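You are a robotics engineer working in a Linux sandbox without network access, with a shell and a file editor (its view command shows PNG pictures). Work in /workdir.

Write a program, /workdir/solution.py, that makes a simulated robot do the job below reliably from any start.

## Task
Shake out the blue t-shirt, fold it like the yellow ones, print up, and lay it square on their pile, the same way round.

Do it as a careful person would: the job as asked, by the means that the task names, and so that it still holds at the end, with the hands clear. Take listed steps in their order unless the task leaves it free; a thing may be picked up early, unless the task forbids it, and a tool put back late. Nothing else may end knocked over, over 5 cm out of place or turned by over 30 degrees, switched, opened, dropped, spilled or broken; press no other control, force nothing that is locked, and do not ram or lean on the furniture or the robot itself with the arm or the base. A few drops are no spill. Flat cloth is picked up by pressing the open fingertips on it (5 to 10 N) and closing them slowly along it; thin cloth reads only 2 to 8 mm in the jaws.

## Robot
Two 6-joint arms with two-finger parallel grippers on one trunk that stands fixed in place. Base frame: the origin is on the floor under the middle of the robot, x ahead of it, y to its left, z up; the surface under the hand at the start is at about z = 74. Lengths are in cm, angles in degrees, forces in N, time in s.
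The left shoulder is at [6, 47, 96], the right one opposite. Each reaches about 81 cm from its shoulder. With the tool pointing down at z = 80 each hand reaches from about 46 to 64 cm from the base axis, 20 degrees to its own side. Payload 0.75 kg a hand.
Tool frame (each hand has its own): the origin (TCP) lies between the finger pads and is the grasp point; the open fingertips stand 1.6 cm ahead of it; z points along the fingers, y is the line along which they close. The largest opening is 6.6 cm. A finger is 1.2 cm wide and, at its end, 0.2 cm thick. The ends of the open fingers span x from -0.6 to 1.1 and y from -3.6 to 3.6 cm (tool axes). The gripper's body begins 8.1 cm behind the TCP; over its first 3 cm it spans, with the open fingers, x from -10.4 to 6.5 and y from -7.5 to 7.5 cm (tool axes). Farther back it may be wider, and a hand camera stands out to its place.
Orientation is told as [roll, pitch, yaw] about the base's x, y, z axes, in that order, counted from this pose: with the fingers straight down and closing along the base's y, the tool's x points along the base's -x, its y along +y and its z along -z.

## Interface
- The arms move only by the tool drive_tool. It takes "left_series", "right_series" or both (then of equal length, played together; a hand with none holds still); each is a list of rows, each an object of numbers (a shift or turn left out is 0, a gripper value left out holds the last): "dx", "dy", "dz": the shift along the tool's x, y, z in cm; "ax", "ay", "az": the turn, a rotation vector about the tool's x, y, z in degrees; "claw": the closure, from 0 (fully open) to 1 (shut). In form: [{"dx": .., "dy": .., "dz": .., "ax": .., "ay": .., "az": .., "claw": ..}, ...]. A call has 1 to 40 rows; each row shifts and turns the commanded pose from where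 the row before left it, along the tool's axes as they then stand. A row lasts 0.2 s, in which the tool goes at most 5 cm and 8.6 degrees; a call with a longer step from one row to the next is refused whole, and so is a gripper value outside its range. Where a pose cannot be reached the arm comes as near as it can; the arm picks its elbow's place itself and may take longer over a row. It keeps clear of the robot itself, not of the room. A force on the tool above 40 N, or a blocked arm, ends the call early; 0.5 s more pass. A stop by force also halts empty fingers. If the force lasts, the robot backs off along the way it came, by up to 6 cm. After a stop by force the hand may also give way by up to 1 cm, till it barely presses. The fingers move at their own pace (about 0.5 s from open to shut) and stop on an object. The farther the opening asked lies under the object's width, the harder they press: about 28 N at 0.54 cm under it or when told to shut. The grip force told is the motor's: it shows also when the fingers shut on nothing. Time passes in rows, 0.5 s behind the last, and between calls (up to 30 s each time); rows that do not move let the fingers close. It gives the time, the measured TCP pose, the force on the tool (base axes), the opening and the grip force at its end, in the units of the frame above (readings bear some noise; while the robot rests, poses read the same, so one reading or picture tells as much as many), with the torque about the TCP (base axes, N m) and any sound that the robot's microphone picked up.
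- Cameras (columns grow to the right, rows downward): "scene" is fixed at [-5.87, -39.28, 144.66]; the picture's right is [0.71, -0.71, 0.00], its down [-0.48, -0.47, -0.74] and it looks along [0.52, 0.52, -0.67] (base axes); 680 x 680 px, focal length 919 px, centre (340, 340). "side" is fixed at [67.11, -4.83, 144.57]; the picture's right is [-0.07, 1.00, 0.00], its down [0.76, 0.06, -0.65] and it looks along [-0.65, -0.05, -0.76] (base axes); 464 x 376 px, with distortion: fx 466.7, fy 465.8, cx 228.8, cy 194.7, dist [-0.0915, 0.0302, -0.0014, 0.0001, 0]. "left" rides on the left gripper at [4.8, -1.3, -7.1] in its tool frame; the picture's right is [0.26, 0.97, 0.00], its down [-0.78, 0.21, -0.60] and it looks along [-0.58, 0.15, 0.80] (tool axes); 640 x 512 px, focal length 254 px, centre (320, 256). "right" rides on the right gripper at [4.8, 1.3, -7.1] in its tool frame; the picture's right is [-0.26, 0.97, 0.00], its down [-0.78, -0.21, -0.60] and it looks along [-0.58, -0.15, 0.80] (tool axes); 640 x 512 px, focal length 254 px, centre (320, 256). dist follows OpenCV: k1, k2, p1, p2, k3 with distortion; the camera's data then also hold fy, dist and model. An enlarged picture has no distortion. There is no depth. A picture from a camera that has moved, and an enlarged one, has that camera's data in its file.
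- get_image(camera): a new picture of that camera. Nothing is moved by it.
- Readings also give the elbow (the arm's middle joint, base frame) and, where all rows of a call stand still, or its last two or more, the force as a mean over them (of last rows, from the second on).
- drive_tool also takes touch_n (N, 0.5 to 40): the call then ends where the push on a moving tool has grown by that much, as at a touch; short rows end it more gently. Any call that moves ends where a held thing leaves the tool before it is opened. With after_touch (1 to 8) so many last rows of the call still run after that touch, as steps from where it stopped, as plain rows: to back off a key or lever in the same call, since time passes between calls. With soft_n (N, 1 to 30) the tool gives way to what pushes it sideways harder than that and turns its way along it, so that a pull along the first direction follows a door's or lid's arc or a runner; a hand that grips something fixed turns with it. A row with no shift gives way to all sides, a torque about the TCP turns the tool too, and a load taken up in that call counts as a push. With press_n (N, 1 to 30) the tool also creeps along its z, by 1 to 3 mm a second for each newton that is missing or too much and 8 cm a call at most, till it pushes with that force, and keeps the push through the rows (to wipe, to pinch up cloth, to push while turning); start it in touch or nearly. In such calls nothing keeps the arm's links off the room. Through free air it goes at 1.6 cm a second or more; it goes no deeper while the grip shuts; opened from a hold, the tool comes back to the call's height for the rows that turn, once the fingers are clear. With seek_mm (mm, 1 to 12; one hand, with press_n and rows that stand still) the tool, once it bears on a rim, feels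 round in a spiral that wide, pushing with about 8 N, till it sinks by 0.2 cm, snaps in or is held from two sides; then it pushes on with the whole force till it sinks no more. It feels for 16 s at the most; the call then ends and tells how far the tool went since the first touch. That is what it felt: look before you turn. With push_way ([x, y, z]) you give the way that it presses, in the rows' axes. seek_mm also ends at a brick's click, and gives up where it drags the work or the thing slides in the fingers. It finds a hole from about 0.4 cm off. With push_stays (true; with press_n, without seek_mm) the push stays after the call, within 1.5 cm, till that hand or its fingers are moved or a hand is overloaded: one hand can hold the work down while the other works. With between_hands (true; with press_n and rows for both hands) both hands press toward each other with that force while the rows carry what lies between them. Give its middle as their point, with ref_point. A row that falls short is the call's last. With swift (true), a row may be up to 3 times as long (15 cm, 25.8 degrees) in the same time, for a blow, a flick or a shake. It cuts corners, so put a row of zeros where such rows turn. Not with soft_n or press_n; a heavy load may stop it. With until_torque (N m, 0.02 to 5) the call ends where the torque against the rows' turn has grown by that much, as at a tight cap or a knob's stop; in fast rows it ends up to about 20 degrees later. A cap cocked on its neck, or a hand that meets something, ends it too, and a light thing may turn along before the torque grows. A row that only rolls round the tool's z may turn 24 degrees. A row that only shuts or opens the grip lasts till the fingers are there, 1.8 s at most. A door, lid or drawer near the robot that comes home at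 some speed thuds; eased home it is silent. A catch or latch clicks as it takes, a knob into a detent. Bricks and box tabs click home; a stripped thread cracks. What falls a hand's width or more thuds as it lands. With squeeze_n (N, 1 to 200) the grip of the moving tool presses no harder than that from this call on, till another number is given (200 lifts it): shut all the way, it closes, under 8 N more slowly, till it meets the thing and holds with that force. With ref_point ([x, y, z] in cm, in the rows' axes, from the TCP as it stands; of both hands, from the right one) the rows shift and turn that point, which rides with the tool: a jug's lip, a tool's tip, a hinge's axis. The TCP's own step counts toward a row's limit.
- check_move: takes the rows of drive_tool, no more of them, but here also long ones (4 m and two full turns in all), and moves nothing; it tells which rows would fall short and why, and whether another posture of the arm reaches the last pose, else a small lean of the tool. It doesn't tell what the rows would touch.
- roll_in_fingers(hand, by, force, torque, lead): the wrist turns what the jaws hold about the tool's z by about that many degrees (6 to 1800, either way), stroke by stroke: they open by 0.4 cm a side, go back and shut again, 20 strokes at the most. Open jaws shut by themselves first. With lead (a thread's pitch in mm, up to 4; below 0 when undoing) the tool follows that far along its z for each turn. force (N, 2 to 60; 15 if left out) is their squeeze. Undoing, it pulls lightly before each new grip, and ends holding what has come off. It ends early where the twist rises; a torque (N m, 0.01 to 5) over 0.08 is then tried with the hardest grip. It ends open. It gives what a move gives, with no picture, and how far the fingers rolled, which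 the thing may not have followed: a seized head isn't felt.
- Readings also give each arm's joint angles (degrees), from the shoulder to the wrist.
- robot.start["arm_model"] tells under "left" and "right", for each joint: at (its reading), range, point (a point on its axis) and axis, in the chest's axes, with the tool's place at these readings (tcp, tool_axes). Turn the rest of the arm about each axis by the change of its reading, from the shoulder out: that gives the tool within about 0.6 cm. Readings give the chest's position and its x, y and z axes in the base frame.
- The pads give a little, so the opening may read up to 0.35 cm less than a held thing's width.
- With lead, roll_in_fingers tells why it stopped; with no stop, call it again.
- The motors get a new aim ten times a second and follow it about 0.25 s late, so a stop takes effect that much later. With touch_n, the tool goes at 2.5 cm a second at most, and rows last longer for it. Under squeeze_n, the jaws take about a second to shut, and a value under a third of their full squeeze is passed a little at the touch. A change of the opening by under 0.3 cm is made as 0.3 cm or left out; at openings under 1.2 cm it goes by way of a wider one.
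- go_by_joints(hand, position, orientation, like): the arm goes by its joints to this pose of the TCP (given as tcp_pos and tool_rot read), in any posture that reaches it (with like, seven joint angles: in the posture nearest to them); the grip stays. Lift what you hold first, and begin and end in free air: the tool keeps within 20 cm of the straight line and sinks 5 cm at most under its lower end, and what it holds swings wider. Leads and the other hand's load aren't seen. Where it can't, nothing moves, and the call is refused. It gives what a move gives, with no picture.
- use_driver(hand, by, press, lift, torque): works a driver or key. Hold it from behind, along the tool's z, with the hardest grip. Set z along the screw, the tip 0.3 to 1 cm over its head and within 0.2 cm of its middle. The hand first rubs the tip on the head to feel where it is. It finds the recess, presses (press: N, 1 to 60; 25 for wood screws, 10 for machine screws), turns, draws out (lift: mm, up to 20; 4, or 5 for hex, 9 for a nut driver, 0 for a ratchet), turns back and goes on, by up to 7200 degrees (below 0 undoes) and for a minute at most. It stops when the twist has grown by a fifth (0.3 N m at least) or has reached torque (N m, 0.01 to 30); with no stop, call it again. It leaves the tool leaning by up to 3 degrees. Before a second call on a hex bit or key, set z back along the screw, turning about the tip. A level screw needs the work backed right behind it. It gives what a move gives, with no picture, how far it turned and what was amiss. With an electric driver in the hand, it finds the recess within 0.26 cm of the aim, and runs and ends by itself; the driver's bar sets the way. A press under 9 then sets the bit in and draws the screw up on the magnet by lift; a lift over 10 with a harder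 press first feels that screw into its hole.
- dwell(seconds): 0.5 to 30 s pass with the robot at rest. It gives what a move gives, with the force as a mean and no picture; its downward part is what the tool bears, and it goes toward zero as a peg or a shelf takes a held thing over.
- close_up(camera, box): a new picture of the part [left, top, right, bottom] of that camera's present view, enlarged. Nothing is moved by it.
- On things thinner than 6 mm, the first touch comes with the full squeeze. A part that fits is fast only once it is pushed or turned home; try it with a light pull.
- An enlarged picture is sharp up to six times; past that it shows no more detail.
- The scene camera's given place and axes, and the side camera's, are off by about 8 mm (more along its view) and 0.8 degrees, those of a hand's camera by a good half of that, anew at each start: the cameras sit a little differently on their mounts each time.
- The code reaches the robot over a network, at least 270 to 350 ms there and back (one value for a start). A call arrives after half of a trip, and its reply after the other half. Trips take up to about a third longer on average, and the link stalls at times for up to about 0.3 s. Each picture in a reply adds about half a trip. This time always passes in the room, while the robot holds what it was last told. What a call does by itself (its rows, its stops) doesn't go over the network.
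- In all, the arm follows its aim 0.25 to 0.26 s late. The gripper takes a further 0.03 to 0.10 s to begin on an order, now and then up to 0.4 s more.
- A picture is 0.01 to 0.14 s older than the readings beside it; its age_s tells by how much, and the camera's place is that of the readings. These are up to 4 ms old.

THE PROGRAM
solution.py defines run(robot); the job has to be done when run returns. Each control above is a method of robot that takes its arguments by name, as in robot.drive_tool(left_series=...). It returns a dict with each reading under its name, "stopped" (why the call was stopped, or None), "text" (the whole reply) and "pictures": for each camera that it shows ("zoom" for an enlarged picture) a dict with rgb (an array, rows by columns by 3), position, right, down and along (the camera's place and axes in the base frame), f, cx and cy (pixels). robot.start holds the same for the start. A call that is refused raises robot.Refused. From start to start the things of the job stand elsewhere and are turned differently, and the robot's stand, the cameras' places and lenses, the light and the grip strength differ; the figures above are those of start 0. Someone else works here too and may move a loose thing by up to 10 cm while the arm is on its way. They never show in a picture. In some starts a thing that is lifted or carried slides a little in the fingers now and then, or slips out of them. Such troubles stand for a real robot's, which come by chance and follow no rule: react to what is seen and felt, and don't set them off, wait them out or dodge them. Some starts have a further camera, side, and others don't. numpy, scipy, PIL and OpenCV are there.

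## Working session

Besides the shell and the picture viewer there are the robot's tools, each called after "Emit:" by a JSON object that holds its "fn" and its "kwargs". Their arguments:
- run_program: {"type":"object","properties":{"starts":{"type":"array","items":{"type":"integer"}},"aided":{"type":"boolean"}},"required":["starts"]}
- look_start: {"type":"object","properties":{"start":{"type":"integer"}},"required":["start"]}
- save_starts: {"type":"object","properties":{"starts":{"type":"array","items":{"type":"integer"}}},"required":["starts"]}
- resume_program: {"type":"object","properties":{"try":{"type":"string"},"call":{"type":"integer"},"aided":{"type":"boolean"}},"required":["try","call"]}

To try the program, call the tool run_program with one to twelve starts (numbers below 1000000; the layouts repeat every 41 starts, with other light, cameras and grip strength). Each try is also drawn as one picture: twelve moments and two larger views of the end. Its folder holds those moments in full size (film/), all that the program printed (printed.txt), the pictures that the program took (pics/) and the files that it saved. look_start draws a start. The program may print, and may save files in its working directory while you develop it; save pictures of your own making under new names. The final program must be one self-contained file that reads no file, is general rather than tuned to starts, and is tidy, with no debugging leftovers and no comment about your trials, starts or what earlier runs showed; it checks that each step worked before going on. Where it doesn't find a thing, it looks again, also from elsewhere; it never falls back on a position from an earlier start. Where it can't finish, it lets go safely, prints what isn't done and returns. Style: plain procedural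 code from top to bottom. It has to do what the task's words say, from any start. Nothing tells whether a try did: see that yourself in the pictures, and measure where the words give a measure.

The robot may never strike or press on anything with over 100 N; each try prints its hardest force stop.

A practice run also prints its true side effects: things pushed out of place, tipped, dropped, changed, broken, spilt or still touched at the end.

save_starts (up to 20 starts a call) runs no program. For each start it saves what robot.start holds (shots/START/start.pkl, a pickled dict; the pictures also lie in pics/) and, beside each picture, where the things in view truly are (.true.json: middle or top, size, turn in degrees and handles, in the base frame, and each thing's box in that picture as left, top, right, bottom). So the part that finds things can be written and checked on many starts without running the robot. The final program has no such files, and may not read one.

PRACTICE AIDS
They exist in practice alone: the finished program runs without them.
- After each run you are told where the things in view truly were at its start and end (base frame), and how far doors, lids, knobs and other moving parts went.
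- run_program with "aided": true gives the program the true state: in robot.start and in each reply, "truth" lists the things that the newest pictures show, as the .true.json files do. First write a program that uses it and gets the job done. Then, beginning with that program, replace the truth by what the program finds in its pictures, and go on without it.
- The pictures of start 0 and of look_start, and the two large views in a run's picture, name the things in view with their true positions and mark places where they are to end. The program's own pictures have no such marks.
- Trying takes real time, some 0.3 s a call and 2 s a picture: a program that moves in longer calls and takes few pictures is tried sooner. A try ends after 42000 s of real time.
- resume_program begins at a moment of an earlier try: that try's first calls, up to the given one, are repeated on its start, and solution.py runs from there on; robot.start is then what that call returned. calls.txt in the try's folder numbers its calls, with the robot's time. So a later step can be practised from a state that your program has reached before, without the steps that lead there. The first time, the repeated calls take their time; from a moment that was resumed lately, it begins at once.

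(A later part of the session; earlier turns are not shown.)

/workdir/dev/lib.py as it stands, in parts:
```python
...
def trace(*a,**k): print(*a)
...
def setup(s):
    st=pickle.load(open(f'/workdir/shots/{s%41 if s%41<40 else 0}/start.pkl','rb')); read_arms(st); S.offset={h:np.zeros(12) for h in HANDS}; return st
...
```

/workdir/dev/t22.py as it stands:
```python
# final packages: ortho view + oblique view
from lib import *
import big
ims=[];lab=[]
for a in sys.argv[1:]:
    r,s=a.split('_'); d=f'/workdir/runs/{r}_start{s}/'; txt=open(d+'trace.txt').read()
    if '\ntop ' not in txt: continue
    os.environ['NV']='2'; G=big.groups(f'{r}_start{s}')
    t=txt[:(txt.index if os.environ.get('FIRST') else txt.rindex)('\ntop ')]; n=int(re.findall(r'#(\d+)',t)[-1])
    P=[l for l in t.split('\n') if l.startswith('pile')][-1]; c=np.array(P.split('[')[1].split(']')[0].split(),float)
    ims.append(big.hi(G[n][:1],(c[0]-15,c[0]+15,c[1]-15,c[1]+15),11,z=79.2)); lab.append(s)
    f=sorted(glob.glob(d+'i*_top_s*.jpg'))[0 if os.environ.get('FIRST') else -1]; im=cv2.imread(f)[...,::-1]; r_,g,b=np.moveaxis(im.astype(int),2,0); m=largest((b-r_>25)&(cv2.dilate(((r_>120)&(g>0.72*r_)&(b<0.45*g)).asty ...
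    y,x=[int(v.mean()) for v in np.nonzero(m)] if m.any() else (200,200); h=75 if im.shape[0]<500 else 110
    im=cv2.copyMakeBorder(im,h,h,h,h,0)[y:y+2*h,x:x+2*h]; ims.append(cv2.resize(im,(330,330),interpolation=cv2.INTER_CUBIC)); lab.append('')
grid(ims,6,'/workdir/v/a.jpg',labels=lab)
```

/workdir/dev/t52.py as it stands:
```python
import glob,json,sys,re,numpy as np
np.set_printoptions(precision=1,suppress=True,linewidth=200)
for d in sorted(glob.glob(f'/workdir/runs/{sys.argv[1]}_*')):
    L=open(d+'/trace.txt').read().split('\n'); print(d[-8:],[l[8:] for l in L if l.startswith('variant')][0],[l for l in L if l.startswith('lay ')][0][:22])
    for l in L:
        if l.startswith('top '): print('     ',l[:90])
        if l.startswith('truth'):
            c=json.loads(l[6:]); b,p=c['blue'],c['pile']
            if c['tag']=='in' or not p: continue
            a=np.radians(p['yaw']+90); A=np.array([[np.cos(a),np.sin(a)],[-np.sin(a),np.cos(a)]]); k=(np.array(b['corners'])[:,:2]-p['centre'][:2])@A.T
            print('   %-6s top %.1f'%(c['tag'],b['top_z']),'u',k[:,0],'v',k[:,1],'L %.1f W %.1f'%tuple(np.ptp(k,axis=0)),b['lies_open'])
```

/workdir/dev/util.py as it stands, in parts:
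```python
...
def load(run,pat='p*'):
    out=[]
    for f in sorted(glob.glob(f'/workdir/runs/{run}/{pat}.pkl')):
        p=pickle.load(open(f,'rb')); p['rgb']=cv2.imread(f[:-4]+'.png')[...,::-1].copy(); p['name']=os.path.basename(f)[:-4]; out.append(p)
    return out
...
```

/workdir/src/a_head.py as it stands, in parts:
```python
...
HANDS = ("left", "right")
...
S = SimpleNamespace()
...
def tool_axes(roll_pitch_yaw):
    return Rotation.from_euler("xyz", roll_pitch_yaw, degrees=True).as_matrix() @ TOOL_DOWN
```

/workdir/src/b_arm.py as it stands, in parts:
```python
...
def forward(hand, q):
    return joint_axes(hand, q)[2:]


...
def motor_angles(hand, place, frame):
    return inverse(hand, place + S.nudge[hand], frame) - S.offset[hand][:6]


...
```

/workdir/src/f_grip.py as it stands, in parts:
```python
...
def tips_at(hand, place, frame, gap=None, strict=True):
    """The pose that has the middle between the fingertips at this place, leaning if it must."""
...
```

```bash
cd /workdir; awk '/STEP lay_on_pile/{f=1} f' runs/021_start114/trace.txt | grep -v "own " | cut -c1-420 | head -70
```

```text
STEP lay_on_pile
STEP fold_side
STEP spread_by_hem
hem 111.34 51 [ 29.24 -14.95]
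STEP spread_by_corners
hem 111.34 51 [ 29.24 -14.95]
pair 0 [array([24., -1.]), array([ 40., -18.])] [array([24., -1.]), array([ 40., -18.])] []
pinch [(array([24.3, -1.4]), 33, 15), (array([ 39.8, -17.5]), 15, 0)]
#33 move 12  real 250 t 55.4 
      l goal [24.6 -1.2 85.5] err [-0.6  0.4 -0.7] tilt 15 F [-4.3, 7.5, 0.0] w 3.50
      r goal [ 39.8 -17.5  85.6] err [-0.   0.2  0. ] tilt 0 F [1.8, 1.3, 2.1] w 3.50
#34 snap left
#35 snap right
moved 0.08 21.12
#36 move 2  real 267 t 58.0 
      l goal [24.6 -1.2 79. ] err [-0.2  0.1 -0.2] tilt 15 F [1.1, -3.3, 2.0] w 3.50
      r goal [ 39.8 -17.5  79.1] err [0.1 0.2 0.2] tilt 0 F [1.7, 1.1, 2.7] w 3.50
#37 move 3  real 346 t 59.5 
      l goal [24.6 -1.2 75. ] err [ 0.  -0.2  1.1] tilt 16 F [-5.3, 8.8, 18.4] w 3.43
      r goal [ 39.8 -17.5  75.1] err [0.1 0.1 0.7] tilt 1 F [-1.6, -0.2, 15.5] w 3.46
#38 move 5  real 480 t 61.4 
      l goal [25.6 -2.6 75.3] err [-0.  -0.2  0.8] tilt 16 F [-5.0, 10.5, 14.2] w 0.24
      r goal [ 39.4 -15.9  75.4] err [ 0.4 -0.6  0.4] tilt 1 F [-1.9, -7.0, 12.1] w 0.24
#39 move 11  real 672 t 64.5 
      l goal [ 38.9  11.7 113.6] err [ 0.6 -0.1 -1.4] tilt 4 F [-5.4, 5.9, -6.0] w 0.24
      r goal [ 39.  -14.4 113.6] err [ 0.  -0.4 -0.9] tilt 1 F [-7.1, -8.4, -7.3] w 0.24
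#40 move 1  real 717 t 65.7 
      l goal [ 39.   13.3 113.6] err [ 0.5 -0.  -0.8] tilt 1 F [-8.6, 7.7, -8.5] w 0.24
      r goal [ 39.  -16.1 113.6] err [ 0.2  0.3 -1.9] tilt 2 F [9.0, 8.7, 5.7] w 0.24
span 29.40 0.98
#41 move 1  real 749 t 66.7 
      l goal [ 39.   15.  113.6] err [ 0.8 -0.5 -2. ] tilt 3 F [10.7, -10.4, 7.0] w 0.24
      r goal [ 39.  -17.8 113.6] err [ 0.3  0.4 -1.8] tilt 2 F [7.8, 8.0, 5.8] w 0.24
span 32.80 18.40
#42 move 1  real 781 t 67.8 
      l goal [ 39.   16.7 113.6] err [ 0.8 -0.6 -2. ] tilt 3 F [9.3, -8.7, 5.3] w 0.24
      r goal [ 39.  -19.5 113.6] err [ 0.4  0.4 -1.6] tilt 2 F [7.8, 8.1, 5.8] w 0.24
span 36.20 16.80
#43 move 1  real 810 t 69.0 
      l goal [ 39.   18.4 113.6] err [ 0.7 -0.7 -2. ] tilt 2 F [8.6, -7.7, 6.1] w 0.24
      r goal [ 39.  -21.2 113.6] err [ 0.4  0.4 -1.5] tilt 2 F [7.0, 6.4, 4.5] w 0.24
span 39.60 14.10
#44 move 1  real 837 t 70.0 
      l goal [ 39.   20.1 113.6] err [ 0.6 -0.5 -1.8] tilt 2 F [8.3, -7.2, 5.9] w 0.24
      r goal [ 39.  -22.9 113.6] err [ 0.5  0.4 -1.5] tilt 2 F [8.0, 6.8, 4.8] w 0.24
span 43.00 14.00
#45 move 6  real 903 t 72.4 
      l goal [ 39.   20.1 115.6] err [ 0.4  0.3 -1. ] tilt 1 F [-8.7, 6.4, -8.3] w 0.24
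      r goal [ 39.  -22.9 115.6] err [ 0.1  0.2 -0.9] tilt 1 F [-7.1, -5.0, -7.3] w 0.24
#46 move 17  real 1033 t 76.8 
      l goal [61.7 17.  78.9] err [ 0.5 -0.2  3.1] tilt 12 F [-30.5, 14.1, 6.2] w 0.24
      r goal [ 61.8 -19.8  78.9] err [-0.5 -0.2 -1.2] tilt 6 F [-8.1, -4.1, 0.8] w 0.24
#47 move 8  real 1071 t 79.4 
      l goal [61.7 17.  97. ] err [ 0.4 -0.  -3.3] tilt 18 F [15.6, -7.9, 2.3] w 6.61
      r goal [ 61.8 -19.8  97. ] err [-0.2  0.1 -3.4] tilt 13 F [-1.8, -1.3, -3.4] w 6.61
#48 move 10  real 1081 t 82.4 
      l goal [ 56.  13. 112.] err [ 0.5 -0.4 -3. ] tilt 29 F [11.8, -7.4, 4.3] w 6.61
      r goal [ 56. -16. 112.] err [ 0.6  0.  -3.3] tilt 26 F [-1.0, -2.1, -4.1] w 6.61
#49 snap left
#50 snap right
#51 move 6  real 1092 t 85.6 
      l goal [ 33.  12. 116.] err [ 0.8 -0.6 -1.6] tilt 18 F [5.1, -6.9, 4.3] w 6.61
      r goal [ 33. -18. 116.] err [ 0.6  0.2 -1.4] tilt 19 F [3.3, 5.1, 3.3] w 6.61
#52 snap left
#53 snap right
seen 1029.48 38.64
STEP lay_on_pile
STEP fold_side
STEP spread_by_hem
hem 13.36 0 [30.06 -1.1 ]
```

```bash
cd /workdir/dev; python3 t52.py 021 | grep -v "^   end" | cut -c1-150; FIRST=1 python3 t22.py 021_126 021_135 021_120 021_143 021_116 021_124 021_137 021_140 021_149 021_147 021_153 && echo ok
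```

```text
okTraceback (most recent call last):
  File "/workdir/dev/t52.py", line 4, in <module>
    L=open(d+'/trace.txt').read().split('\n'); print(d[-8:],[l[8:] for l in L if l.startswith('variant')][0],[l for l in L if l.startswith('lay ')][0][:22])
                                                                                                             ~~~~~~~~~~~~~~~~~~~~~~~~~~~~~~~~~~~~~~^^^
IndexError: list index out of range
```

```bash
cd /workdir; grep -v "own " runs/021_start114/trace.txt | tac | awk '{print} /^fold /{exit}' | tac | cut -c1-520 | head -75; grep -n "^push\|^pile\|^reach\|^lie" runs/021_start114/trace.txt
```

```text
fold 11.70 1.00
#150 move 15  real 4233 t 296.8 
      l goal [26.3 -0.4 80.4] err [ 0.2  0.6 -0.7] tilt 1 F [-2.3, 8.5, 1.2] w 0.32
      r goal [61.7 -0.7 80. ] err [-0.3  0.3 -1.1] tilt 42 F [-11.5, -9.4, 1.8] w 0.28
#151 move 6  real 4295 t 299.0 
      l goal [26.3 -5.9 77.4] err [ 0.1  0.  -0.6] tilt 1 F [-5.1, 12.3, 3.5] w 0.32
      r goal [61.9 -6.  77.1] err [-0.2  0.7 -0.8] tilt 33 F [3.7, 7.1, 4.1] w 0.28
#152 move 9  real 4342 t 301.8 
      l goal [26.3 -5.9 97. ] err [-0.4 -0.6 -3.1] tilt 0 F [2.4, -7.6, 0.1] w 6.61
      r goal [61.9 -6.  97. ] err [ 0.3 -0.4 -4.3] tilt 33 F [-1.5, -1.2, -3.2] w 6.61
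truth {"tag": "end", "blue": {"name": "blue t-shirt", "centre": [48.2, 0.6, 74.8], "corners": [[66.9, 9.9, 75.0], [25.0, 7.9, 75.2], [25.6, -7.1, 75.3], [65.9, -7.0, 74.8]], "top_z": 76.7, "own_corners": [[25.9, 0.0, 74.2], [26.2, -1.5, 74.2], [59.4, -6.6, 74.1], [57.8, -2.0, 74.1]], "lies_open": 0.47, "neck": [67.5, 2.7, 74.2]}, "pile": {"name": "folded yellow t-shirt", "centre": [40.2, 30.8, 77.1], "size": [18.9, 22.9, 2.1], "yaw": -80.0, "tilt": 0, "foot_top_z": [76.1, 78.2]}}
59:pile [39.45 31.33] 10.49 3.50 22.61 19.11 -35.80
216:lie [24.19 -0.59] 0.32 halves [15.82 16.4 ] length 43.79 ink 25.50 ['left', 'right'] []
218:lie [24.19 -0.59] 0.32 halves [15.82 16.4 ] length 43.79 ink 25.50 ['left', 'right'] []
418:lie [33.66 -3.97] 15.35 halves [15.21 14.74] length 39.11 ink 25.01 ['left', 'right'] []
420:lie [33.66 -3.97] 15.35 halves [15.21 14.74] length 39.11 ink 25.01 ['left', 'right'] []
473:lie [24.95 -1.01] 0.11 halves [16.16 16.09] length 43.59 ink 25.76 ['left', 'right'] []
475:lie [24.95 -1.01] 0.11 halves [16.16 16.09] length 43.59 ink 25.76 ['left', 'right'] []
523:lie [25.13  3.5 ] 0.70 halves [ 7.02 15.94] length 43.42 ink 25.66 ['right'] ['left']
525:lie [25.13  3.5 ] 0.70 halves [ 7.02 15.94] length 43.42 ink 25.66 ['right'] ['left']
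```

```bash
cd /workdir; grep -v "own " runs/021_start114/trace.txt | awk '/^lie/{f=1} f' | cut -c1-620 | head -78; grep -E "^(STEP|MISHAP|hem|pinch|moved)" runs/021_start114/trace.txt | cut -c1-130 | tr '\n' ';'
```

```text
lie [24.19 -0.59] 0.32 halves [15.82 16.4 ] length 43.79 ink 25.50 ['left', 'right'] []
STEP fold_side
lie [24.19 -0.59] 0.32 halves [15.82 16.4 ] length 43.79 ink 25.50 ['left', 'right'] []
pinch [(array([63.8,  7.2]), -10, 39), (array([25.6,  7. ]), 0, 0)]
#72 move 12  real 1615 t 138.8 
      l goal [62.9  7.4 85.2] err [-0.1  0.2 -0.3] tilt 38 F [2.2, -2.4, 1.6] w 3.99
      r goal [25.6  7.  85.6] err [ 0.2 -0.  -0.3] tilt 0 F [0.8, 3.7, 1.5] w 3.99
#73 snap left
#74 snap right
moved 0.00 0.00
#75 move 2  real 1629 t 141.3 
      l goal [62.9  7.4 78.7] err [-0.4  0.3 -1.3] tilt 38 F [-6.1, 5.5, 2.0] w 3.99
      r goal [25.6  7.  79.1] err [ 0.2 -0.2 -0.2] tilt 1 F [1.8, 3.5, 1.8] w 3.99
#76 move 3  real 1668 t 142.7 
      l goal [62.8  7.4 74.7] err [ 0.9 -0.7  1.6] tilt 43 F [3.2, -3.5, 13.6] w 3.99
      r goal [25.6  7.  75.1] err [0.2 0.1 0.5] tilt 0 F [-1.4, -5.4, 11.6] w 4.03
#77 move 7  real 1904 t 150.2 
      l goal [62.8  7.4 75. ] err [ 1.  -0.5  1.3] tilt 43 F [3.8, -2.4, 12.6] w 0.66
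      r goal [25.6  7.  75.4] err [0.2 0.2 0.2] tilt 0 F [2.3, 1.9, 10.1] w 0.59
fold 12.70 1.10
#78 move 17 time_s: 154.5
left_tcp_pos: [64.78, 1.76, 84.74]
left_tool_rot: [-32.4, -36.8, 6.0]
left_ft_force: [-13.3, 9.2, 7.2]
left_moment: [-0.14, -0.05, -0.02]
left_grip_width: 0.35
left_finger_force: 32.8
left_joint angles: [36.8, 66.0, 0.0, 32.7, 5.1, 34.1, 28.7]
left_elbow: [29.9, 29.1, 102.8]
right_tcp_pos: [26.03, 1.91, 79.62]
right_tool_rot: [-2.8, -4.2, 4.3]
right_ft_force: [-1.6, -8.7, 1.8]
right_ real 2039 t 154.5 
      l goal [64.   2.2 83.7] err [0. 0. 0.] tilt 43 F [-13.3, 9.2, 7.2] w 0.35
      r goal [25.4  2.1 80. ] err [0. 0. 0.] tilt 1 F [-1.6, -8.7, 1.8] w 0.21
MISHAP an arm fell short
#79 move 1  real 2066 t 155.7 
      l goal [64.   2.2 80. ] err [ 0.2 -0.1 -0.2] tilt 47 F [-10.3, 6.6, 8.3] w 0.35
      r goal [25.4  2.1 80. ] err [ 0.1  0.3 -0. ] tilt 1 F [-1.0, -9.0, 0.3] w 0.21
#80 move 8 time_s: 158.2
left_tcp_pos: [64.89, 2.25, 89.73]
left_tool_rot: [-32.9, -37.4, 6.1]
left_ft_force: [7.1, -5.4, -1.8]
left_moment: [0.0, 0.09, -0.02]
left_grip_width: 6.61
left_finger_force: 0.1
left_joint angles: [36.4, 61.3, 0.0, 32.7, 5.1, 38.0, 28.4]
left_elbow: [29.48, 29.7, 105.21]
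right_tcp_pos: [25.56, 2.06, 94.19]
right_tool_rot: [-4.3, -4.0, 2.5]
right_ft_force: [-0.1, -0.6, -3.7]
right_m real 2113 t 158.2 
      l goal [64.2  2.8 88.7] err [0. 0. 0.] tilt 44 F [7.1, -5.4, -1.8] w 6.61
      r goal [24.7  2.1 94.6] err [0. 0. 0.] tilt 3 F [-0.1, -0.6, -3.7] w 6.58
MISHAP an arm fell short
#81 move 2  real 2120 t 159.9 
      l goal [64.2  2.8 97. ] err [ 0.1 -0.5  0.1] tilt 50 F [12.5, -10.3, 0.0] w 6.61
      r goal [24.7  2.1 94.6] err [-0.  -0.   0.1] tilt 3 F [-1.0, -1.0, -3.1] w 6.58
#82 anchor left real 2124 t 161.0 
      l goal [64.2  2.8 97. ] err [-0.2 -0.1 -3.2] tilt 47 F [10.4, -8.1, 1.5] w 6.61
      r goal [24.7  2.1 94.6] err [-0.   0.   0.2] tilt 3 F [-0.8, 0.0, -4.3] w 6.58
#83 anchor right real 2127 t 162.3 
      l goal [64.2  2.8 97. ] err [-0.3 -0.  -3.3] tilt 47 F [-6.8, 5.0, -2.8] w 6.61
      r goal [24.7  2.1 94.6] err [ 0.  -0.  -0.2] tilt 3 F [1.0, 2.6, 3.0] w 6.58
#84 move 10  real 2136 t 165.3 
      l goal [ 56.  13. 112.] err [ 0.2 -0.4 -3.1] tilt 29 F [-0.3, 0.3, -3.6] w 6.61
      r goal [ 56. -16. 112.] err [-0.  -0.1 -0.9] tilt 28 F [-6.4, -3.2, -3.3] w 6.58
#85 snap left
#86 snap right
#87 move 6  real 2148 t 168.7 
      l goal [ 33.  12. 116.] err [ 0.9 -0.6 -1.6] tilt 18 F [5.7, -6.5, 3.8] w 6.61
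      r goal [ 33. -18. 116.] err [ 0.3  0.4 -1.4] tilt 19 F [5.2, 4.8, 3.7] w 6.58
#88 snap left
#89 snap right
seen 899.12 32.60
STEP lay_on_pile
STEP fold_side
STEP spread_by_hem
STEP lay_on_pile;STEP fold_side;STEP spread_by_hem;hem 111.34 51 [ 29.24 -14.95];STEP spread_by_corners;hem 111.34 51 [ 29.24 -14.95];pinch [(array([24.3, -1.4]), 33, 15), (array([ 39.8, -17.5]), 15, 0)];moved 0.08 21.12;STEP lay_on_pile;STEP fold_side;STEP spread_by_hem;hem 13.36 0 [30.06 -1.1 ];pinch [(array([31.4, 13.2]), 227, 0), (array([ 31.4, -16.1]), -226, 0)];moved 0.00 0.00;STEP lay_on_pile;STEP fold_side;pinch [(array([63.8,  7.2]), -10, 39), (array([25.6,  7. ]), 0, 0)];moved 0.00 0.00;MISHAP an arm fell short;MISHAP an arm fell short;STEP lay_on_pile;STEP fold_side;STEP spread_by_hem;hem 44.48 162 [ 65.87 -10.68];STEP spread_by_corners;hem 44.48 162 [ 65.87 -10.68];pinch [(array([63.4,  4.2]), -32, 39), (array([ 51.3, -19.6]), -55, 0)];moved 0.00 1.48;MISHAP an arm fell short;MISHAP an arm fell short;STEP lay_on_pile;STEP fold_side;STEP spread_by_hem;hem 15.47 15 [33.6  -3.38];pinch [(array([30.9, 10.3]), 246, 0), (array([ 39. , -17.5]), -22, 0)];moved 0.00 0.00;STEP lay_on_pile;STEP fold_side;pinch [(array([64.7,  6.6]), -20, 39), (array([26.4,  6.6]), 0, 0)];moved 0.00 0.00;STEP lay_on_pile;STEP fold_side;pinch [(array([26.7, -4.9]), 1, 0), (array([62.2, -4.5]), 21, 39)];moved 0.00 0.00;
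```

```bash
cd /workdir; sed -n '74,84p' runs/021_start114/calls.txt | cut -c1-400; grep -A3 "^calibration" runs/021_start114/trace.txt | cut -c1-400 | head -3;  grep -A3 "^calibration" runs/020_start114/trace.txt | cut -c1-400| head -3; grep -v "own " runs/020_start114/trace.txt | awk '/^lie/{f=1} f' | cut -c1-200 | head -32; python3 -c "
import pickle; s=pickle.load(open('shots/0/start.pkl','rb')); print(s['arm_model']['left']['range'])"; grep -l "fell short" runs/*/trace.txt
```

```text
74 139.7 s get_image
75 141.3 s drive_tool
76 142.7 s drive_tool
77 150.2 s drive_tool
78 154.5 s drive_tool
79 155.7 s drive_tool
80 158.2 s drive_tool
81 159.9 s drive_tool
82 161.0 s go_by_joints
83 162.3 s go_by_joints
84 165.3 s drive_tool
calibration 1985 0.73 578 73.96 {'left': array([ 0.75,  0.6 , -1.22, -4.56,  4.56, -1.32,  0.34,  0.04,  0.04,  0.01, -0.16,  0.22]), 'right': array([-1.1 , -0.28, -0.44,  5.28,  1.06,  0.73,  0.13,  0.45,  0.01, -0.36,  0.11,  0.07])}
pile [39.45 31.33] 10.49 3.50 22.61 19.11 -35.80
#27 move 1  real 211 t 46.6 
calibration 1974 0.75 610 74.01 {'left': array([ 0.82,  0.47, -0.96, -4.59,  4.44, -1.19,  0.33, -0.04,  0.12,  0.06, -0.16,  0.19]), 'right': array([-1.19, -0.28, -0.37,  5.38,  1.02,  0.71,  0.12,  0.34,  0.04, -0.27,  0.13,  0.02])}
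pile [39.45 31.35] 10.35 3.50 22.55 19.12 -35.80
#27 move 1  real 193 t 46.2 
lie [24.5 -1. ] -1.36 halves [15.93 16.3 ] length 43.73 ink 25.73 ['left', 'right'] []
STEP fold_side
lie [24.5 -1. ] -1.36 halves [15.93 16.3 ] length 43.73 ink 25.73 ['left', 'right'] []
pinch [(array([63.1,  5.6]), -21, 36), (array([26.2,  6.5]), -1, 0)]
#72 move 13  real 1632 t 139.3 
      l goal [62.2  6.  85.3] err [-0.1  0.2 -0.2] tilt 35 F [2.3, -2.5, 1.8] w 3.92
      r goal [26.2  6.5 85.6] err [ 0.3 -0.2 -0.4] tilt 1 F [0.8, 3.3, 1.5] w 3.88
#73 snap left
#74 snap right
moved 0.00 0.00
#75 move 2  real 1643 t 142.1 
      l goal [62.2  6.  78.8] err [-0.2  0.2 -1.1] tilt 35 F [-2.0, 2.2, 1.8] w 3.92
      r goal [26.2  6.5 79.1] err [ 0.2 -0.3 -0.5] tilt 1 F [0.4, -0.5, 1.8] w 3.88
#76 move 3  real 1671 t 143.6 
      l goal [62.2  6.  74.8] err [ 0.6 -0.6  1.4] tilt 39 F [4.2, -3.5, 13.1] w 3.92
      r goal [26.2  6.5 75.1] err [0.2 0.1 0.4] tilt 0 F [-2.5, -7.6, 11.7] w 3.92
#77 move 7  real 1955 t 151.6 
      l goal [62.2  6.  75.1] err [ 0.7 -0.6  1.1] tilt 39 F [4.4, -2.9, 13.0] w 0.56
      r goal [26.2  6.5 75.4] err [0.2 0.2 0.1] tilt 0 F [2.8, 5.2, 12.3] w 0.56
fold 12.20 1.60
#78 move 16  real 2095 t 155.8 
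      l goal [62.6  2.4 80. ] err [ 0.3 -1.   2. ] tilt 42 F [-7.8, 4.4, 6.0] w 0.32
      r goal [25.7  2.6 80.4] err [ 0.2 -0.5 -0.5] tilt 1 F [-1.8, -9.3, 0.6] w 0.21
#79 move 6  real 2165 t 158.0 
      l goal [62.9  7.7 77.2] err [-0.3  0.2  0.9] tilt 29 F [-21.4, 12.7, 5.3] w 0.32
      r goal [25.8  8.1 77.4] err [ 0.1 -0.  -0.8] tilt 1 F [-4.3, -14.5, 1.5] w 0.21
#80 move 9  real 2232 t 160.9 
      l goal [62.9  7.7 97. ] err [-0.1  0.8 -3.6] tilt 33 F [13.6, -9.0, 1.8] w 6.61
      r goal [25.8  8.1 97. ] err [-0.6  0.4 -3.1] tilt 6 F [0.9, 7.7, 0.0] w 6.61
#81 move 11  real 2241 t 164.1 
      l goal [ 56.  13. 112.] err [ 0.4 -0.5 -3.1] tilt 29 F [5.1, -3.5, 0.7] w 6.61
      r goal [ 56. -16. 112.] err [ 0.  -0.1 -0.8] tilt 28 F [-10.2, -6.5, -6.7] w 6.61
[[-175.0, 175.0], [-104.0, 70.0], [0.0, 0.0], [2.0, 178.0], [-175.0, 175.0], [-105.0, 126.0], [-175.0, 175.0]]
runs/006_start0/trace.txt
runs/006_start10/trace.txt
runs/006_start27/trace.txt
runs/006_start6/trace.txt
runs/009_start13/trace.txt
runs/010_start11/trace.txt
runs/010_start13/trace.txt
runs/010_start17/trace.txt
runs/010_start18/trace.txt
runs/010_start22/trace.txt
runs/010_start25/trace.txt
runs/010_start4/trace.txt
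runs/011_start0/trace.txt
runs/011_start11/trace.txt
runs/011_start17/trace.txt
runs/011_start18/trace.txt
runs/011_start2/trace.txt
runs/011_start25/trace.txt
runs/011_start27/trace.txt
runs/015_start73/trace.txt
runs/016_start91/trace.txt
runs/021_start114/trace.txt
```

```bash
cd /workdir; grep -n "time_s" -A12 runs/021_start114/trace.txt | cut -c1-200 | sed -n '29,70p'; grep -v "own " runs/021_start114/trace.txt | awk '/^hem 44.48/{f=1} f' | cut -c1-200 | head -40;  grep -c "!!" runs/02*/trace.txt | grep -v ":0"; grep -h "!!" runs/021_start114/trace.txt | cut -c1-300
```

```text
359:#102 move 17 time_s: 197.6
360-left_tcp_pos: [62.98, 14.16, 83.39]
361-left_tool_rot: [-12.3, -14.0, -1.4]
362-left_ft_force: [-33.1, 15.3, 6.4]
363-left_moment: [-0.11, -0.07, 0.01]
364-left_grip_width: 0.32
365-left_finger_force: 23.5
366-left_joint angles: [28.5, 64.4, 0.0, 28.1, 5.0, 69.7, 24.6]
367-left_elbow: [32.0, 32.79, 103.61]
368-right_tcp_pos: [61.32, -19.2, 77.59]
369-right_tool_rot: [2.6, -7.7, -25.0]
370-right_ft_force: [-12.3, -4.0, 1.0] real 2733 t 197.6 
371-      l goal [62.2 15.3 83. ] err [0. 0. 0.] tilt 14 F [-33.1, 15.3, 6.4] w 0.32
--
375:#103 move 1 time_s: 199.3
376-left_tcp_pos: [63.88, 13.39, 84.61]
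377-left_tool_rot: [-14.3, -17.1, -0.7]
378-left_ft_force: [-3.7, 0.4, 3.6]
379-left_moment: [0.06, 0.13, -0.03]
380-left_grip_width: 0.32
381-left_finger_force: 23.0
382-left_joint angles: [28.7, 64.0, 0.0, 27.4, 5.3, 67.1, 24.6]
383-left_elbow: [31.9, 32.8, 103.8]
384-right_tcp_pos: [61.52, -18.73, 78.33]
385-right_tool_rot: [3.1, -8.1, -25.1]
386-right_ft_force: [-11.9, -5.8, 0.5]
387-rig real 2768 t 199.3 
hem 44.48 162 [ 65.87 -10.68]
STEP spread_by_corners
hem 44.48 162 [ 65.87 -10.68]
pair 0 [array([66.,  5.]), array([ 51., -20.])] [array([66.,  5.]), array([ 51., -20.])] [[64.  2.]
 [25.  2.]]
pinch [(array([63.4,  4.2]), -32, 39), (array([ 51.3, -19.6]), -55, 0)]
#90 move 15  real 2170 t 176.1 
      l goal [62.6  4.7 85.2] err [-0.1  0.2 -0.9] tilt 38 F [4.3, -2.8, 2.0] w 3.39
      r goal [ 51.3 -19.6  85.6] err [ 0.1 -0.1 -0.1] tilt 1 F [2.9, 0.4, 3.2] w 3.39
#91 snap left
#92 snap right
moved 0.00 1.48
#93 move 2  real 2185 t 178.6 
      l goal [62.6  4.7 78.7] err [-0.2  0.3 -0.9] tilt 38 F [0.7, -1.6, 1.7] w 3.39
      r goal [ 51.3 -19.6  79.1] err [ 0.  -0.3 -0.3] tilt 1 F [2.1, 1.5, 2.3] w 3.39
#94 move 3  real 2231 t 180.2 
      l goal [62.5  4.7 74.7] err [ 0.6 -0.5  1.6] tilt 42 F [3.0, -2.2, 10.9] w 3.39
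      r goal [ 51.3 -19.6  75.1] err [0.2 0.  0.9] tilt 0 F [-1.1, -1.3, 10.8] w 3.36
#95 move 5  real 2308 t 182.0 
      l goal [61.6  3.3 75. ] err [1.3 0.2 1.3] tilt 44 F [8.4, -3.0, 12.4] w 0.35
      r goal [ 52.7 -18.6  75.4] err [0.2 0.  0.6] tilt 0 F [-9.4, -6.4, 14.2] w 0.28
#96 move 11  real 2426 t 185.5 
      l goal [ 38.9  11.7 113.6] err [ 0.5 -0.3 -1.4] tilt 4 F [8.7, -8.3, 6.4] w 0.32
      r goal [ 39.  -14.4 113.6] err [ 0.2  0.1 -0.6] tilt 1 F [-8.5, -8.3, -8.3] w 0.28
#97 move 1  real 2448 t 186.5 
      l goal [ 38.9  13.4 113.6] err [ 0.3 -0.4 -0.7] tilt 2 F [-3.5, 2.0, -3.1] w 0.32
      r goal [ 39.  -16.1 113.6] err [ 0.3  0.9 -1.9] tilt 2 F [9.7, 8.4, 6.4] w 0.28
span 29.40 6.37
#98 move 1  real 2472 t 187.7 
      l goal [ 39.   15.  113.6] err [ 0.3 -0.7 -0.7] tilt 1 F [2.1, -3.8, 2.8] w 0.32
      r goal [ 39.  -17.8 113.6] err [ 0.2  0.8 -1.8] tilt 2 F [7.8, 8.2, 6.2] w 0.28
span 32.80 12.00
#99 move 1  real 2495 t 188.8 
      l goal [ 39.   16.7 113.6] err [ 0.3 -1.1 -1.7] tilt 2 F [9.2, -11.7, 6.6] w 0.32
      r goal [ 39.  -19.5 113.6] err [ 0.1  0.9 -1.7] tilt 2 F [7.7, 10.7, 6.4] w 0.24
span 36.20 22.40
#100 move 1  real 2521 t 189.9 
      l goal [ 39.   18.4 113.6] err [ 0.1 -1.7 -1.9] tilt 3 F [9.6, -16.9, 6.7] w 0.32
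      r goal [ 39.  -21.2 113.6] err [-0.1  1.6 -1.9] tilt 2 F [7.7, 14.7, 5.1] w 0.28
span 39.60 31.60
```

```bash
cd /workdir/dev; cat > t56.py <<'E'
# the left hand's error at the far end of the first lay and of the first fold
import glob,re,numpy as np
num=lambda s:[float(x) for x in re.findall(r'-?\d+\.?\d*',s)]
R=[]
for d in sorted(glob.glob('/workdir/runs/01[5-9]_*')+glob.glob('/workdir/runs/02*')):
    t=open(d+'/trace.txt').read(); c=[l for l in t.split('\n') if l.startswith('calibration')]
    if not c: continue
    off=num(c[0].split("'left'")[1])[:6]
    H=[num(l) for l in t.split('\n') if l.startswith('      l goal')]
    a=[h for h in H if h[0]>60 and 78<h[2]<80 and h[1]>12 and h[10]<1]
    f=t.split('\nfold ')[1] if '\nfold ' in t else ''; F=[num(l) for l in f.split('\n') if l.startswith('      l goal')][:3]
    if a and len(F)==3: R.append((a[0][5],d[14:],off,a[0][7:10],[h[5] for h in F]))
R.sort(reverse=True)
for r in R[:14]+R[len(R)//2:len(R)//2+3]+R[-3:]: print(r)
O=np.array([r[2] for r in R]); z=np.array([r[0] for r in R]); print(len(R),[round(np.corrcoef(O[:,k],z)[0,1],2) for k in range(6)],O.std(0))
print(sorted([(r[4][0],r[1]) for r in R])[-8:])
E
python3 t56.py; cd ..; grep -B8 -A16 "time_s" runs/015_start73/trace.txt | grep -v own | cut -c1-150 | head -50
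```

```text
(3.1, '021_start114', [0.75, 0.6, -1.22, -4.56, 4.56, -1.32], [-30.5, 14.1, 6.2], [0.0, -0.2, 0.0])
(2.0, '018_start9', [-1.08, 0.81, -0.57, 0.18, 3.96, -1.84], [-24.8, 12.9, 6.3], [-0.3, -0.0, -3.5])
(1.1, '020_start114', [0.82, 0.47, -0.96, -4.59, 4.44, -1.19], [-21.7, 9.7, 4.8], [2.0, 0.9, -3.6])
(0.1, '015_start73', [0.87, 0.5, -0.79, -4.62, 4.33, -0.8], [-6.6, 3.1, 3.6], [0.5, -0.8, -4.3])
(-0.2, '017_start109', [-1.35, -0.13, -0.18, 4.54, -2.44, 0.41], [-1.7, -0.4, 2.0], [0.9, 0.7, -2.4])
(-0.3, '016_start91', [-1.08, 0.81, -0.85, 0.33, 4.19, -2.16], [-17.6, 9.1, 3.0], [0.2, -1.1, -4.3])
(-0.5, '021_start126', [-1.1, -0.05, -0.33, 3.74, -2.16, 0.22], [-3.1, 0.9, 1.5], [-1.2, -0.9, -3.7])
(-0.5, '019_start110', [0.09, 0.32, -0.96, 1.84, -2.43, 1.54], [-4.9, 1.5, 1.9], [-1.3, -0.9, -3.9])
(-0.6, '021_start140', [-0.94, 0.4, -0.97, 0.49, 2.71, 3.98], [-11.4, 6.2, 2.0], [-2.3, -0.9, -4.3])
(-0.6, '019_start117', [0.09, 0.18, -0.66, 1.56, -2.17, 3.28], [-11.5, 4.8, 1.9], [-1.1, -0.6, -4.6])
(-0.6, '018_start36', [0.52, 0.07, 0.14, -1.48, -2.12, 0.44], [-11.1, 5.2, 1.0], [-1.2, -1.0, -3.9])
(-0.6, '017_start99', [-0.89, 0.35, -0.8, 0.52, 2.57, 3.68], [-12.2, 5.5, 1.0], [-0.9, -0.9, -4.2])
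(-0.6, '016_start93', [-0.96, 0.51, -0.85, 2.79, -1.59, 0.18], [2.6, -1.9, 2.2], [-1.1, -0.9, -4.2])
(-0.6, '015_start76', [0.11, 0.12, -0.65, 1.64, -2.16, 2.89], [2.1, -1.6, 1.3], [-1.0, -0.7, -3.8])
(-0.9, '019_start120', [1.14, 0.1, -0.06, -2.76, 0.34, 2.7], [-11.4, 5.6, 0.7], [-2.0, -0.8, -4.1])
(-0.9, '018_start21', [-0.21, 0.04, -0.22, 0.97, -0.15, 4.29], [-11.8, 6.7, 1.1], [-1.0, -0.8, -3.8])
(-0.9, '018_start11', [-1.1, 0.23, -0.8, 2.76, -1.33, 0.07], [-6.6, 3.1, 1.0], [-0.9, -0.7, -3.7])
(-1.2, '016_start86', [1.39, 0.07, 0.06, -3.45, 0.76, -4.36], [-11.5, 5.1, -0.1], [-1.4, -0.8, -4.3])
(-1.3, '016_start94', [-0.37, 0.38, -0.55, 1.07, 2.2, -0.94], [5.3, -3.4, 1.0], [-1.3, -1.0, -3.8])
(-1.4, '021_start124', [-0.97, 0.38, -0.52, 2.27, 2.81, -0.29], [-12.3, 5.8, 0.6], [0.8, 0.3, -2.0])
84 [np.float64(0.02), np.float64(0.43), np.float64(-0.37), np.float64(-0.23), np.float64(0.35), np.float64(-0.14)] [0.78382836 0.20121185 0.400355   2.11090902 1.87384303 2.09491414]
[(0.8, '020_start135'), (0.8, '021_start124'), (0.9, '017_start109'), (0.9, '017_start97'), (0.9, '021_start153'), (1.0, '018_start0'), (1.1, '019_start114'), (2.0, '020_start114')]
```

```bash
cd /workdir/dev; cat > t57.py <<'E'
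from lib import *
setup(32); S.nudge={h:np.zeros(3) for h in HANDS}; S.load=0.
S.offset['left']=np.r_[0.75,0.6,-1.22,-4.56,4.56,-1.32,np.zeros(6)]
def q(place,yaw):
    p,f,_=tips_at('left',np.array(place,float),tool_axes([0,0,yaw])); m=motor_angles('left',p,f); return p.round(1),round(np.degrees(np.arccos(-f[2,2]))),m.round(1),forward('left',m)[0].round(1)
print('78',q((64.2,2.8,78.8),-10),'read [36.8 66.0 32.7 5.1 34.1 28.7] at [64.78 1.76 84.74]')
print('102',q((62,15.2,77.3),0),'read [28.5 64.4 28.1 5.0 69.7 24.6] at [62.98 14.16 83.39]')
for by,h in((-1.9,3),(-7.6,9),(-12.7,15)): print(q((64.2,7.2+by,74+h),-10))
E
python3 t57.py; cd ..; for r in 015_start73 016_start91; do grep -v "own " runs/$r/trace.txt | grep -B7 -m1 "fell short" | cut -c1-220; done; for d in runs/*; do grep -H -m1 "left_joint angles" $d/trace.txt 2>/dev/null; done | cut -c1-150
```

```text
78 (array([63.4,  3.4, 80. ]), 39, array([36.5, 67.8, 34.2,  4.6, 35. , 28.5]), array([64.2,  2.9, 81. ])) read [36.8 66.0 32.7 5.1 34.1 28.7] at [64.78 1.76 84.74]
102 (array([61.7, 15.4, 78.9]), 12, array([28.8, 67.6, 29. ,  4.6, 67.4, 30.9]), array([62.5, 14.2, 79.2])) read [28.5 64.4 28.1 5.0 69.7 24.6] at [62.98 14.16 83.39]
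(array([63.5,  5.8, 78.3]), 34, array([34.9, 68. , 35.4,  4.6, 38.2, 26.9]), array([64.2,  5.2, 79.2]))
(array([63.3,  0.3, 84.1]), 45, array([38.4, 67.1, 30.5,  4.6, 33.5, 30.5]), array([64. , -0.1, 85.2]))
(array([63.2, -4.6, 89.8]), 60, array([41.3, 65.4, 30.8,  4.6, 19.8, 33.4]), array([63.9, -4.6, 91. ]))
STEP spread_by_hem
hem 99.59 180 [63.01 -6.07]
STEP spread_by_corners
pinch [(array([64.5, 20.7]), -39, 15), (array([ 45.6, -19.4]), -51, 0)]
#212 move 16 real 7743 t 442.4 
      l goal [64.5 20.2 91.9] err [0. 0. 0.] tilt 20 F [-14.0, 5.5, -2.3] w 3.39
      r goal [ 45.  -19.3  86. ] err [0. 0. 0.] tilt 0 F [1.6, 1.1, 2.5] w 3.40
MISHAP an arm fell short
left_joint angles: [32.9, 64.4, 0.0, 28.1, -0.3, 65.5, 23.2]
left_elbow: [30.89, 30.88, 103.6]
right_tcp_pos: [61.29, -16.89, 78.02]
right_tool_rot: [7.4, -6.4, -31.5]
right_ft_force: [-10.0, -3.5, 1.3 real 3732 t 261.1 
      l goal [61.9 12.3 82.9] err [0. 0. 0.] tilt 18 F [-31.0, 18.1, 6.2] w 0.22
      r goal [ 61.1 -16.1  78.1] err [0. 0. 0.] tilt 10 F [-10.0, -3.5, 1.3] w 0.30
MISHAP an arm fell short
runs/005_start0/trace.txt:left_joint angles: [45.7, 38.3, 0.0, 21.6, -1.2, 113.8, 44.2]
runs/005_start13/trace.txt:left_joint angles: [46.2, 36.6, 0.0, 24.6, -2.0, 111.9, 44.2]
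runs/005_start18/trace.txt:left_joint angles: [45.6, 39.2, 0.0, 19.1, 0.7, 114.1, 42.8]
runs/005_start6/trace.txt:left_joint angles: [45.0, 36.7, 0.0, 24.0, -1.3, 112.9, 41.9]
runs/016_start91/trace.txt:left_joint angles: [32.9, 64.4, 0.0, 28.1, -0.3, 65.5, 23.2]
runs/021_start114/trace.txt:left_joint angles: [36.8, 66.0, 0.0, 32.7, 5.1, 34.1, 28.7]
```

```bash
cd /workdir/dev; sed -i 's/    L=open(d+.\/trace.txt.).read().split(.\\n.); print/    L=open(d+"\/trace.txt").read().split("\\n")\n    if not any(l.startswith("lay ") for l in L): continue\n    print/' t52.py; python3 t52.py 021 | grep -v "^   end" | cut -c1-150; cd ..; for d in runs/021_*; do echo "$(basename $d) $(awk '/^top /{f=1} f&&/^pile/{printf "%s %s %s | ", $2,$3,$4} f&&/^push/{h=$2" "$3" "$4} END{print "home",h}' $d/trace.txt)"; done
```

```text
start116 {'ease': 16} lay 22.24 21.74 -2.07 
      top [-12.21  -9.92  11.77  10.27] 0.00 23.49 19.71 0.93 [-5.4  -1.36] 1.21 1.98
   laid   top 82.3 u [  9.1 -11.   -9.4  11.4] v [10.1  8.1 -9.2 -8.7] L 22.4 W 19.4 0.29
start120 {'ease': 16} lay 21.86 23.86 -8.24 
      top [-12.43  -9.5   11.72  12.09] 7.00 23.50 21.30 0.90 [-5.17 -1.35] 2.58 2.47
   laid   top 82.1 u [-11.2 -10.4  10.3   7.4] v [ 7.8 -9.  -8.8 12. ] L 21.5 W 21.1 0.3
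start124 {'ease': 27} lay 22.11 23.11 -6.26 
      top [-12.16 -10.77  12.18   9.91] 0.50 23.64 20.48 0.95 [-5.52 -0.56] 0.75 2.21
   laid   top 82.2 u [-11.  -10.8  10.9   9.3] v [ 9.  -9.  -9.8  9.2] L 21.9 W 19.1 0.3
start126 {'ease': 16} lay 21.98 23.98 -8.54 
      top [-12.12  -9.8   11.87   9.86] 3.00 23.32 19.35 0.95 [-5.59 -0.44] 1.46 2.06
   laid   top 81.7 u [-11.5 -10.9  10.5   9. ] v [ 7.6 -8.8 -8.9  9.9] L 22.0 W 18.8 0.29
start135 {'ease': 16} lay 21.86 23.86 -6.93 
      top [-12.29 -10.37  11.55   9.27] -2.50 23.38 19.41 0.94 [-5.46 -0.16] 1.45 2.32
   laid   top 82.1 u [-11.1 -11.8  10.1  10.1] v [ 8.4 -7.5 -9.9  8.5] L 21.9 W 18.4 0.29
start137 {'ease': 27} lay 22.15 24.15 -5.69 
      top [-12.25 -11.02  11.63   9.84] -1.50 23.16 20.42 0.94 [-5.76  0.08] 1.43 2.55
   laid   top 81.7 u [-10.2 -11.9   8.3  10.5] v [  9.2  -7.9 -11.6   8.4] L 22.4 W 20.9 0.31
start140 {'ease': 27} lay 21.71 23.71 -1.16 
      top [-11.63 -11.32  11.61   9.2 ] -2.50 22.76 19.83 0.93 [-6.24  0.14] 1.52 2.61
   laid   top 81.7 u [-10.2 -10.2   9.2  10.3] v [  8.1  -8.4 -10.7   7.9] L 20.6 W 18.9 0.29
start143 {'ease': 16} lay 21.92 20.92 0.70 [
      top [-12.03 -11.18  11.31  10.21] 0.00 22.90 20.90 0.93 [-5.39 -0.75] 1.16 2.14
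   laid   top 82.2 u [-10.4 -10.6  10.5   9.1] v [  9.1  -8.7 -10.6   9.5] L 21.0 W 20.1 0.3
start147 {'ease': 27} lay 21.99 23.99 -9.25 
      top [-12.17  -9.6   12.2   11.06] 0.50 23.43 20.22 0.91 [-5.3 -1.1] 2.20 3.49
   laid   top 81.9 u [-11.  -10.8  10.4  10.4] v [ 7.7 -8.9 -9.2  8.6] L 21.4 W 17.8 0.29
start149 {'ease': 27} lay 22.06 22.56 -4.07 
      top [-12.36  -9.67  11.74   9.77] 0.00 23.58 19.19 0.95 [-5.36  0.12] 0.95 2.11
   laid   top 82.0 u [-11.2 -11.5  10.3   9.2] v [ 8.4 -8.1 -9.3  9.4] L 21.8 W 18.8 0.29
start153 {'ease': 27} lay 21.98 23.48 -7.38 
      top [-12.17 -11.11  12.63  10.65] -2.00 24.24 21.29 0.94 [-5.63 -0.31] 1.12 2.72
   laid   top 82.3 u [-10.4 -10.9  10.3  10.3] v [  8.6  -8.7 -10.5   9.5] L 21.2 W 20.1 0.31
021_start114 home 
021_start116 [39.12 34.03] 31.92 | [42. 25.09] -0.09 | [48.52 25.85] 12.28 | [47.19 31.14] 1.50 | [45.21 30.76] 5.76 | [47.63 30.87] 12.17 | [44.92 35.81] 28.79 | home [46.01 35.96] 25.42
021_start120 [42.67 29.98] -9.10 | [45.35 29.31] -5.16 | home [45.13 28.46] 2.86
021_start124 [42.12 30.93] 1.50 | [41.97 25.11] -8.81 | [42.43 26.28] -8.81 | [45.62 25.57] -9.81 | home [45.55 25.3 ]
021_start126 [40.68 23.43] 3.42 | [41.14 20.96] 12.92 | [46.33 22.11] 17.85 | home [46.21 21.84] 20.85
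021_start135 [42.11 27.89] 1.50 | [41.66 22.08] -10.99 | [42.35 23.43] -10.49 | [45.1 22.42] -10.49 | home [45.18 22.5 ]
021_start137 [39.98 32.71] 30.21 | [41.19 30.71] 22.71 | [41.02 31.74] 23.21 | [42.6 25.39] 2.78 | [43.35 33.27] 17.50 | home [45.84 33.44] 23.21
021_start140 [42.13 30.34] 10.28 | [45.93 31.25] 13.82 | home [45.4 30.43] 16.32
021_start143 [41.5 35.78] 15.02 | [46.01 37.09] 19.17 | home [45.82 35.87] 21.17
021_start147 [40.39 34.53] 0.19 | home [40.96 33.22] -2.31
021_start149 [39.86 17.3 ] | home [41.2 17.19] 0.07
021_start153 [42.01 31.44] -4.76 | home [41.84 31. ]
```

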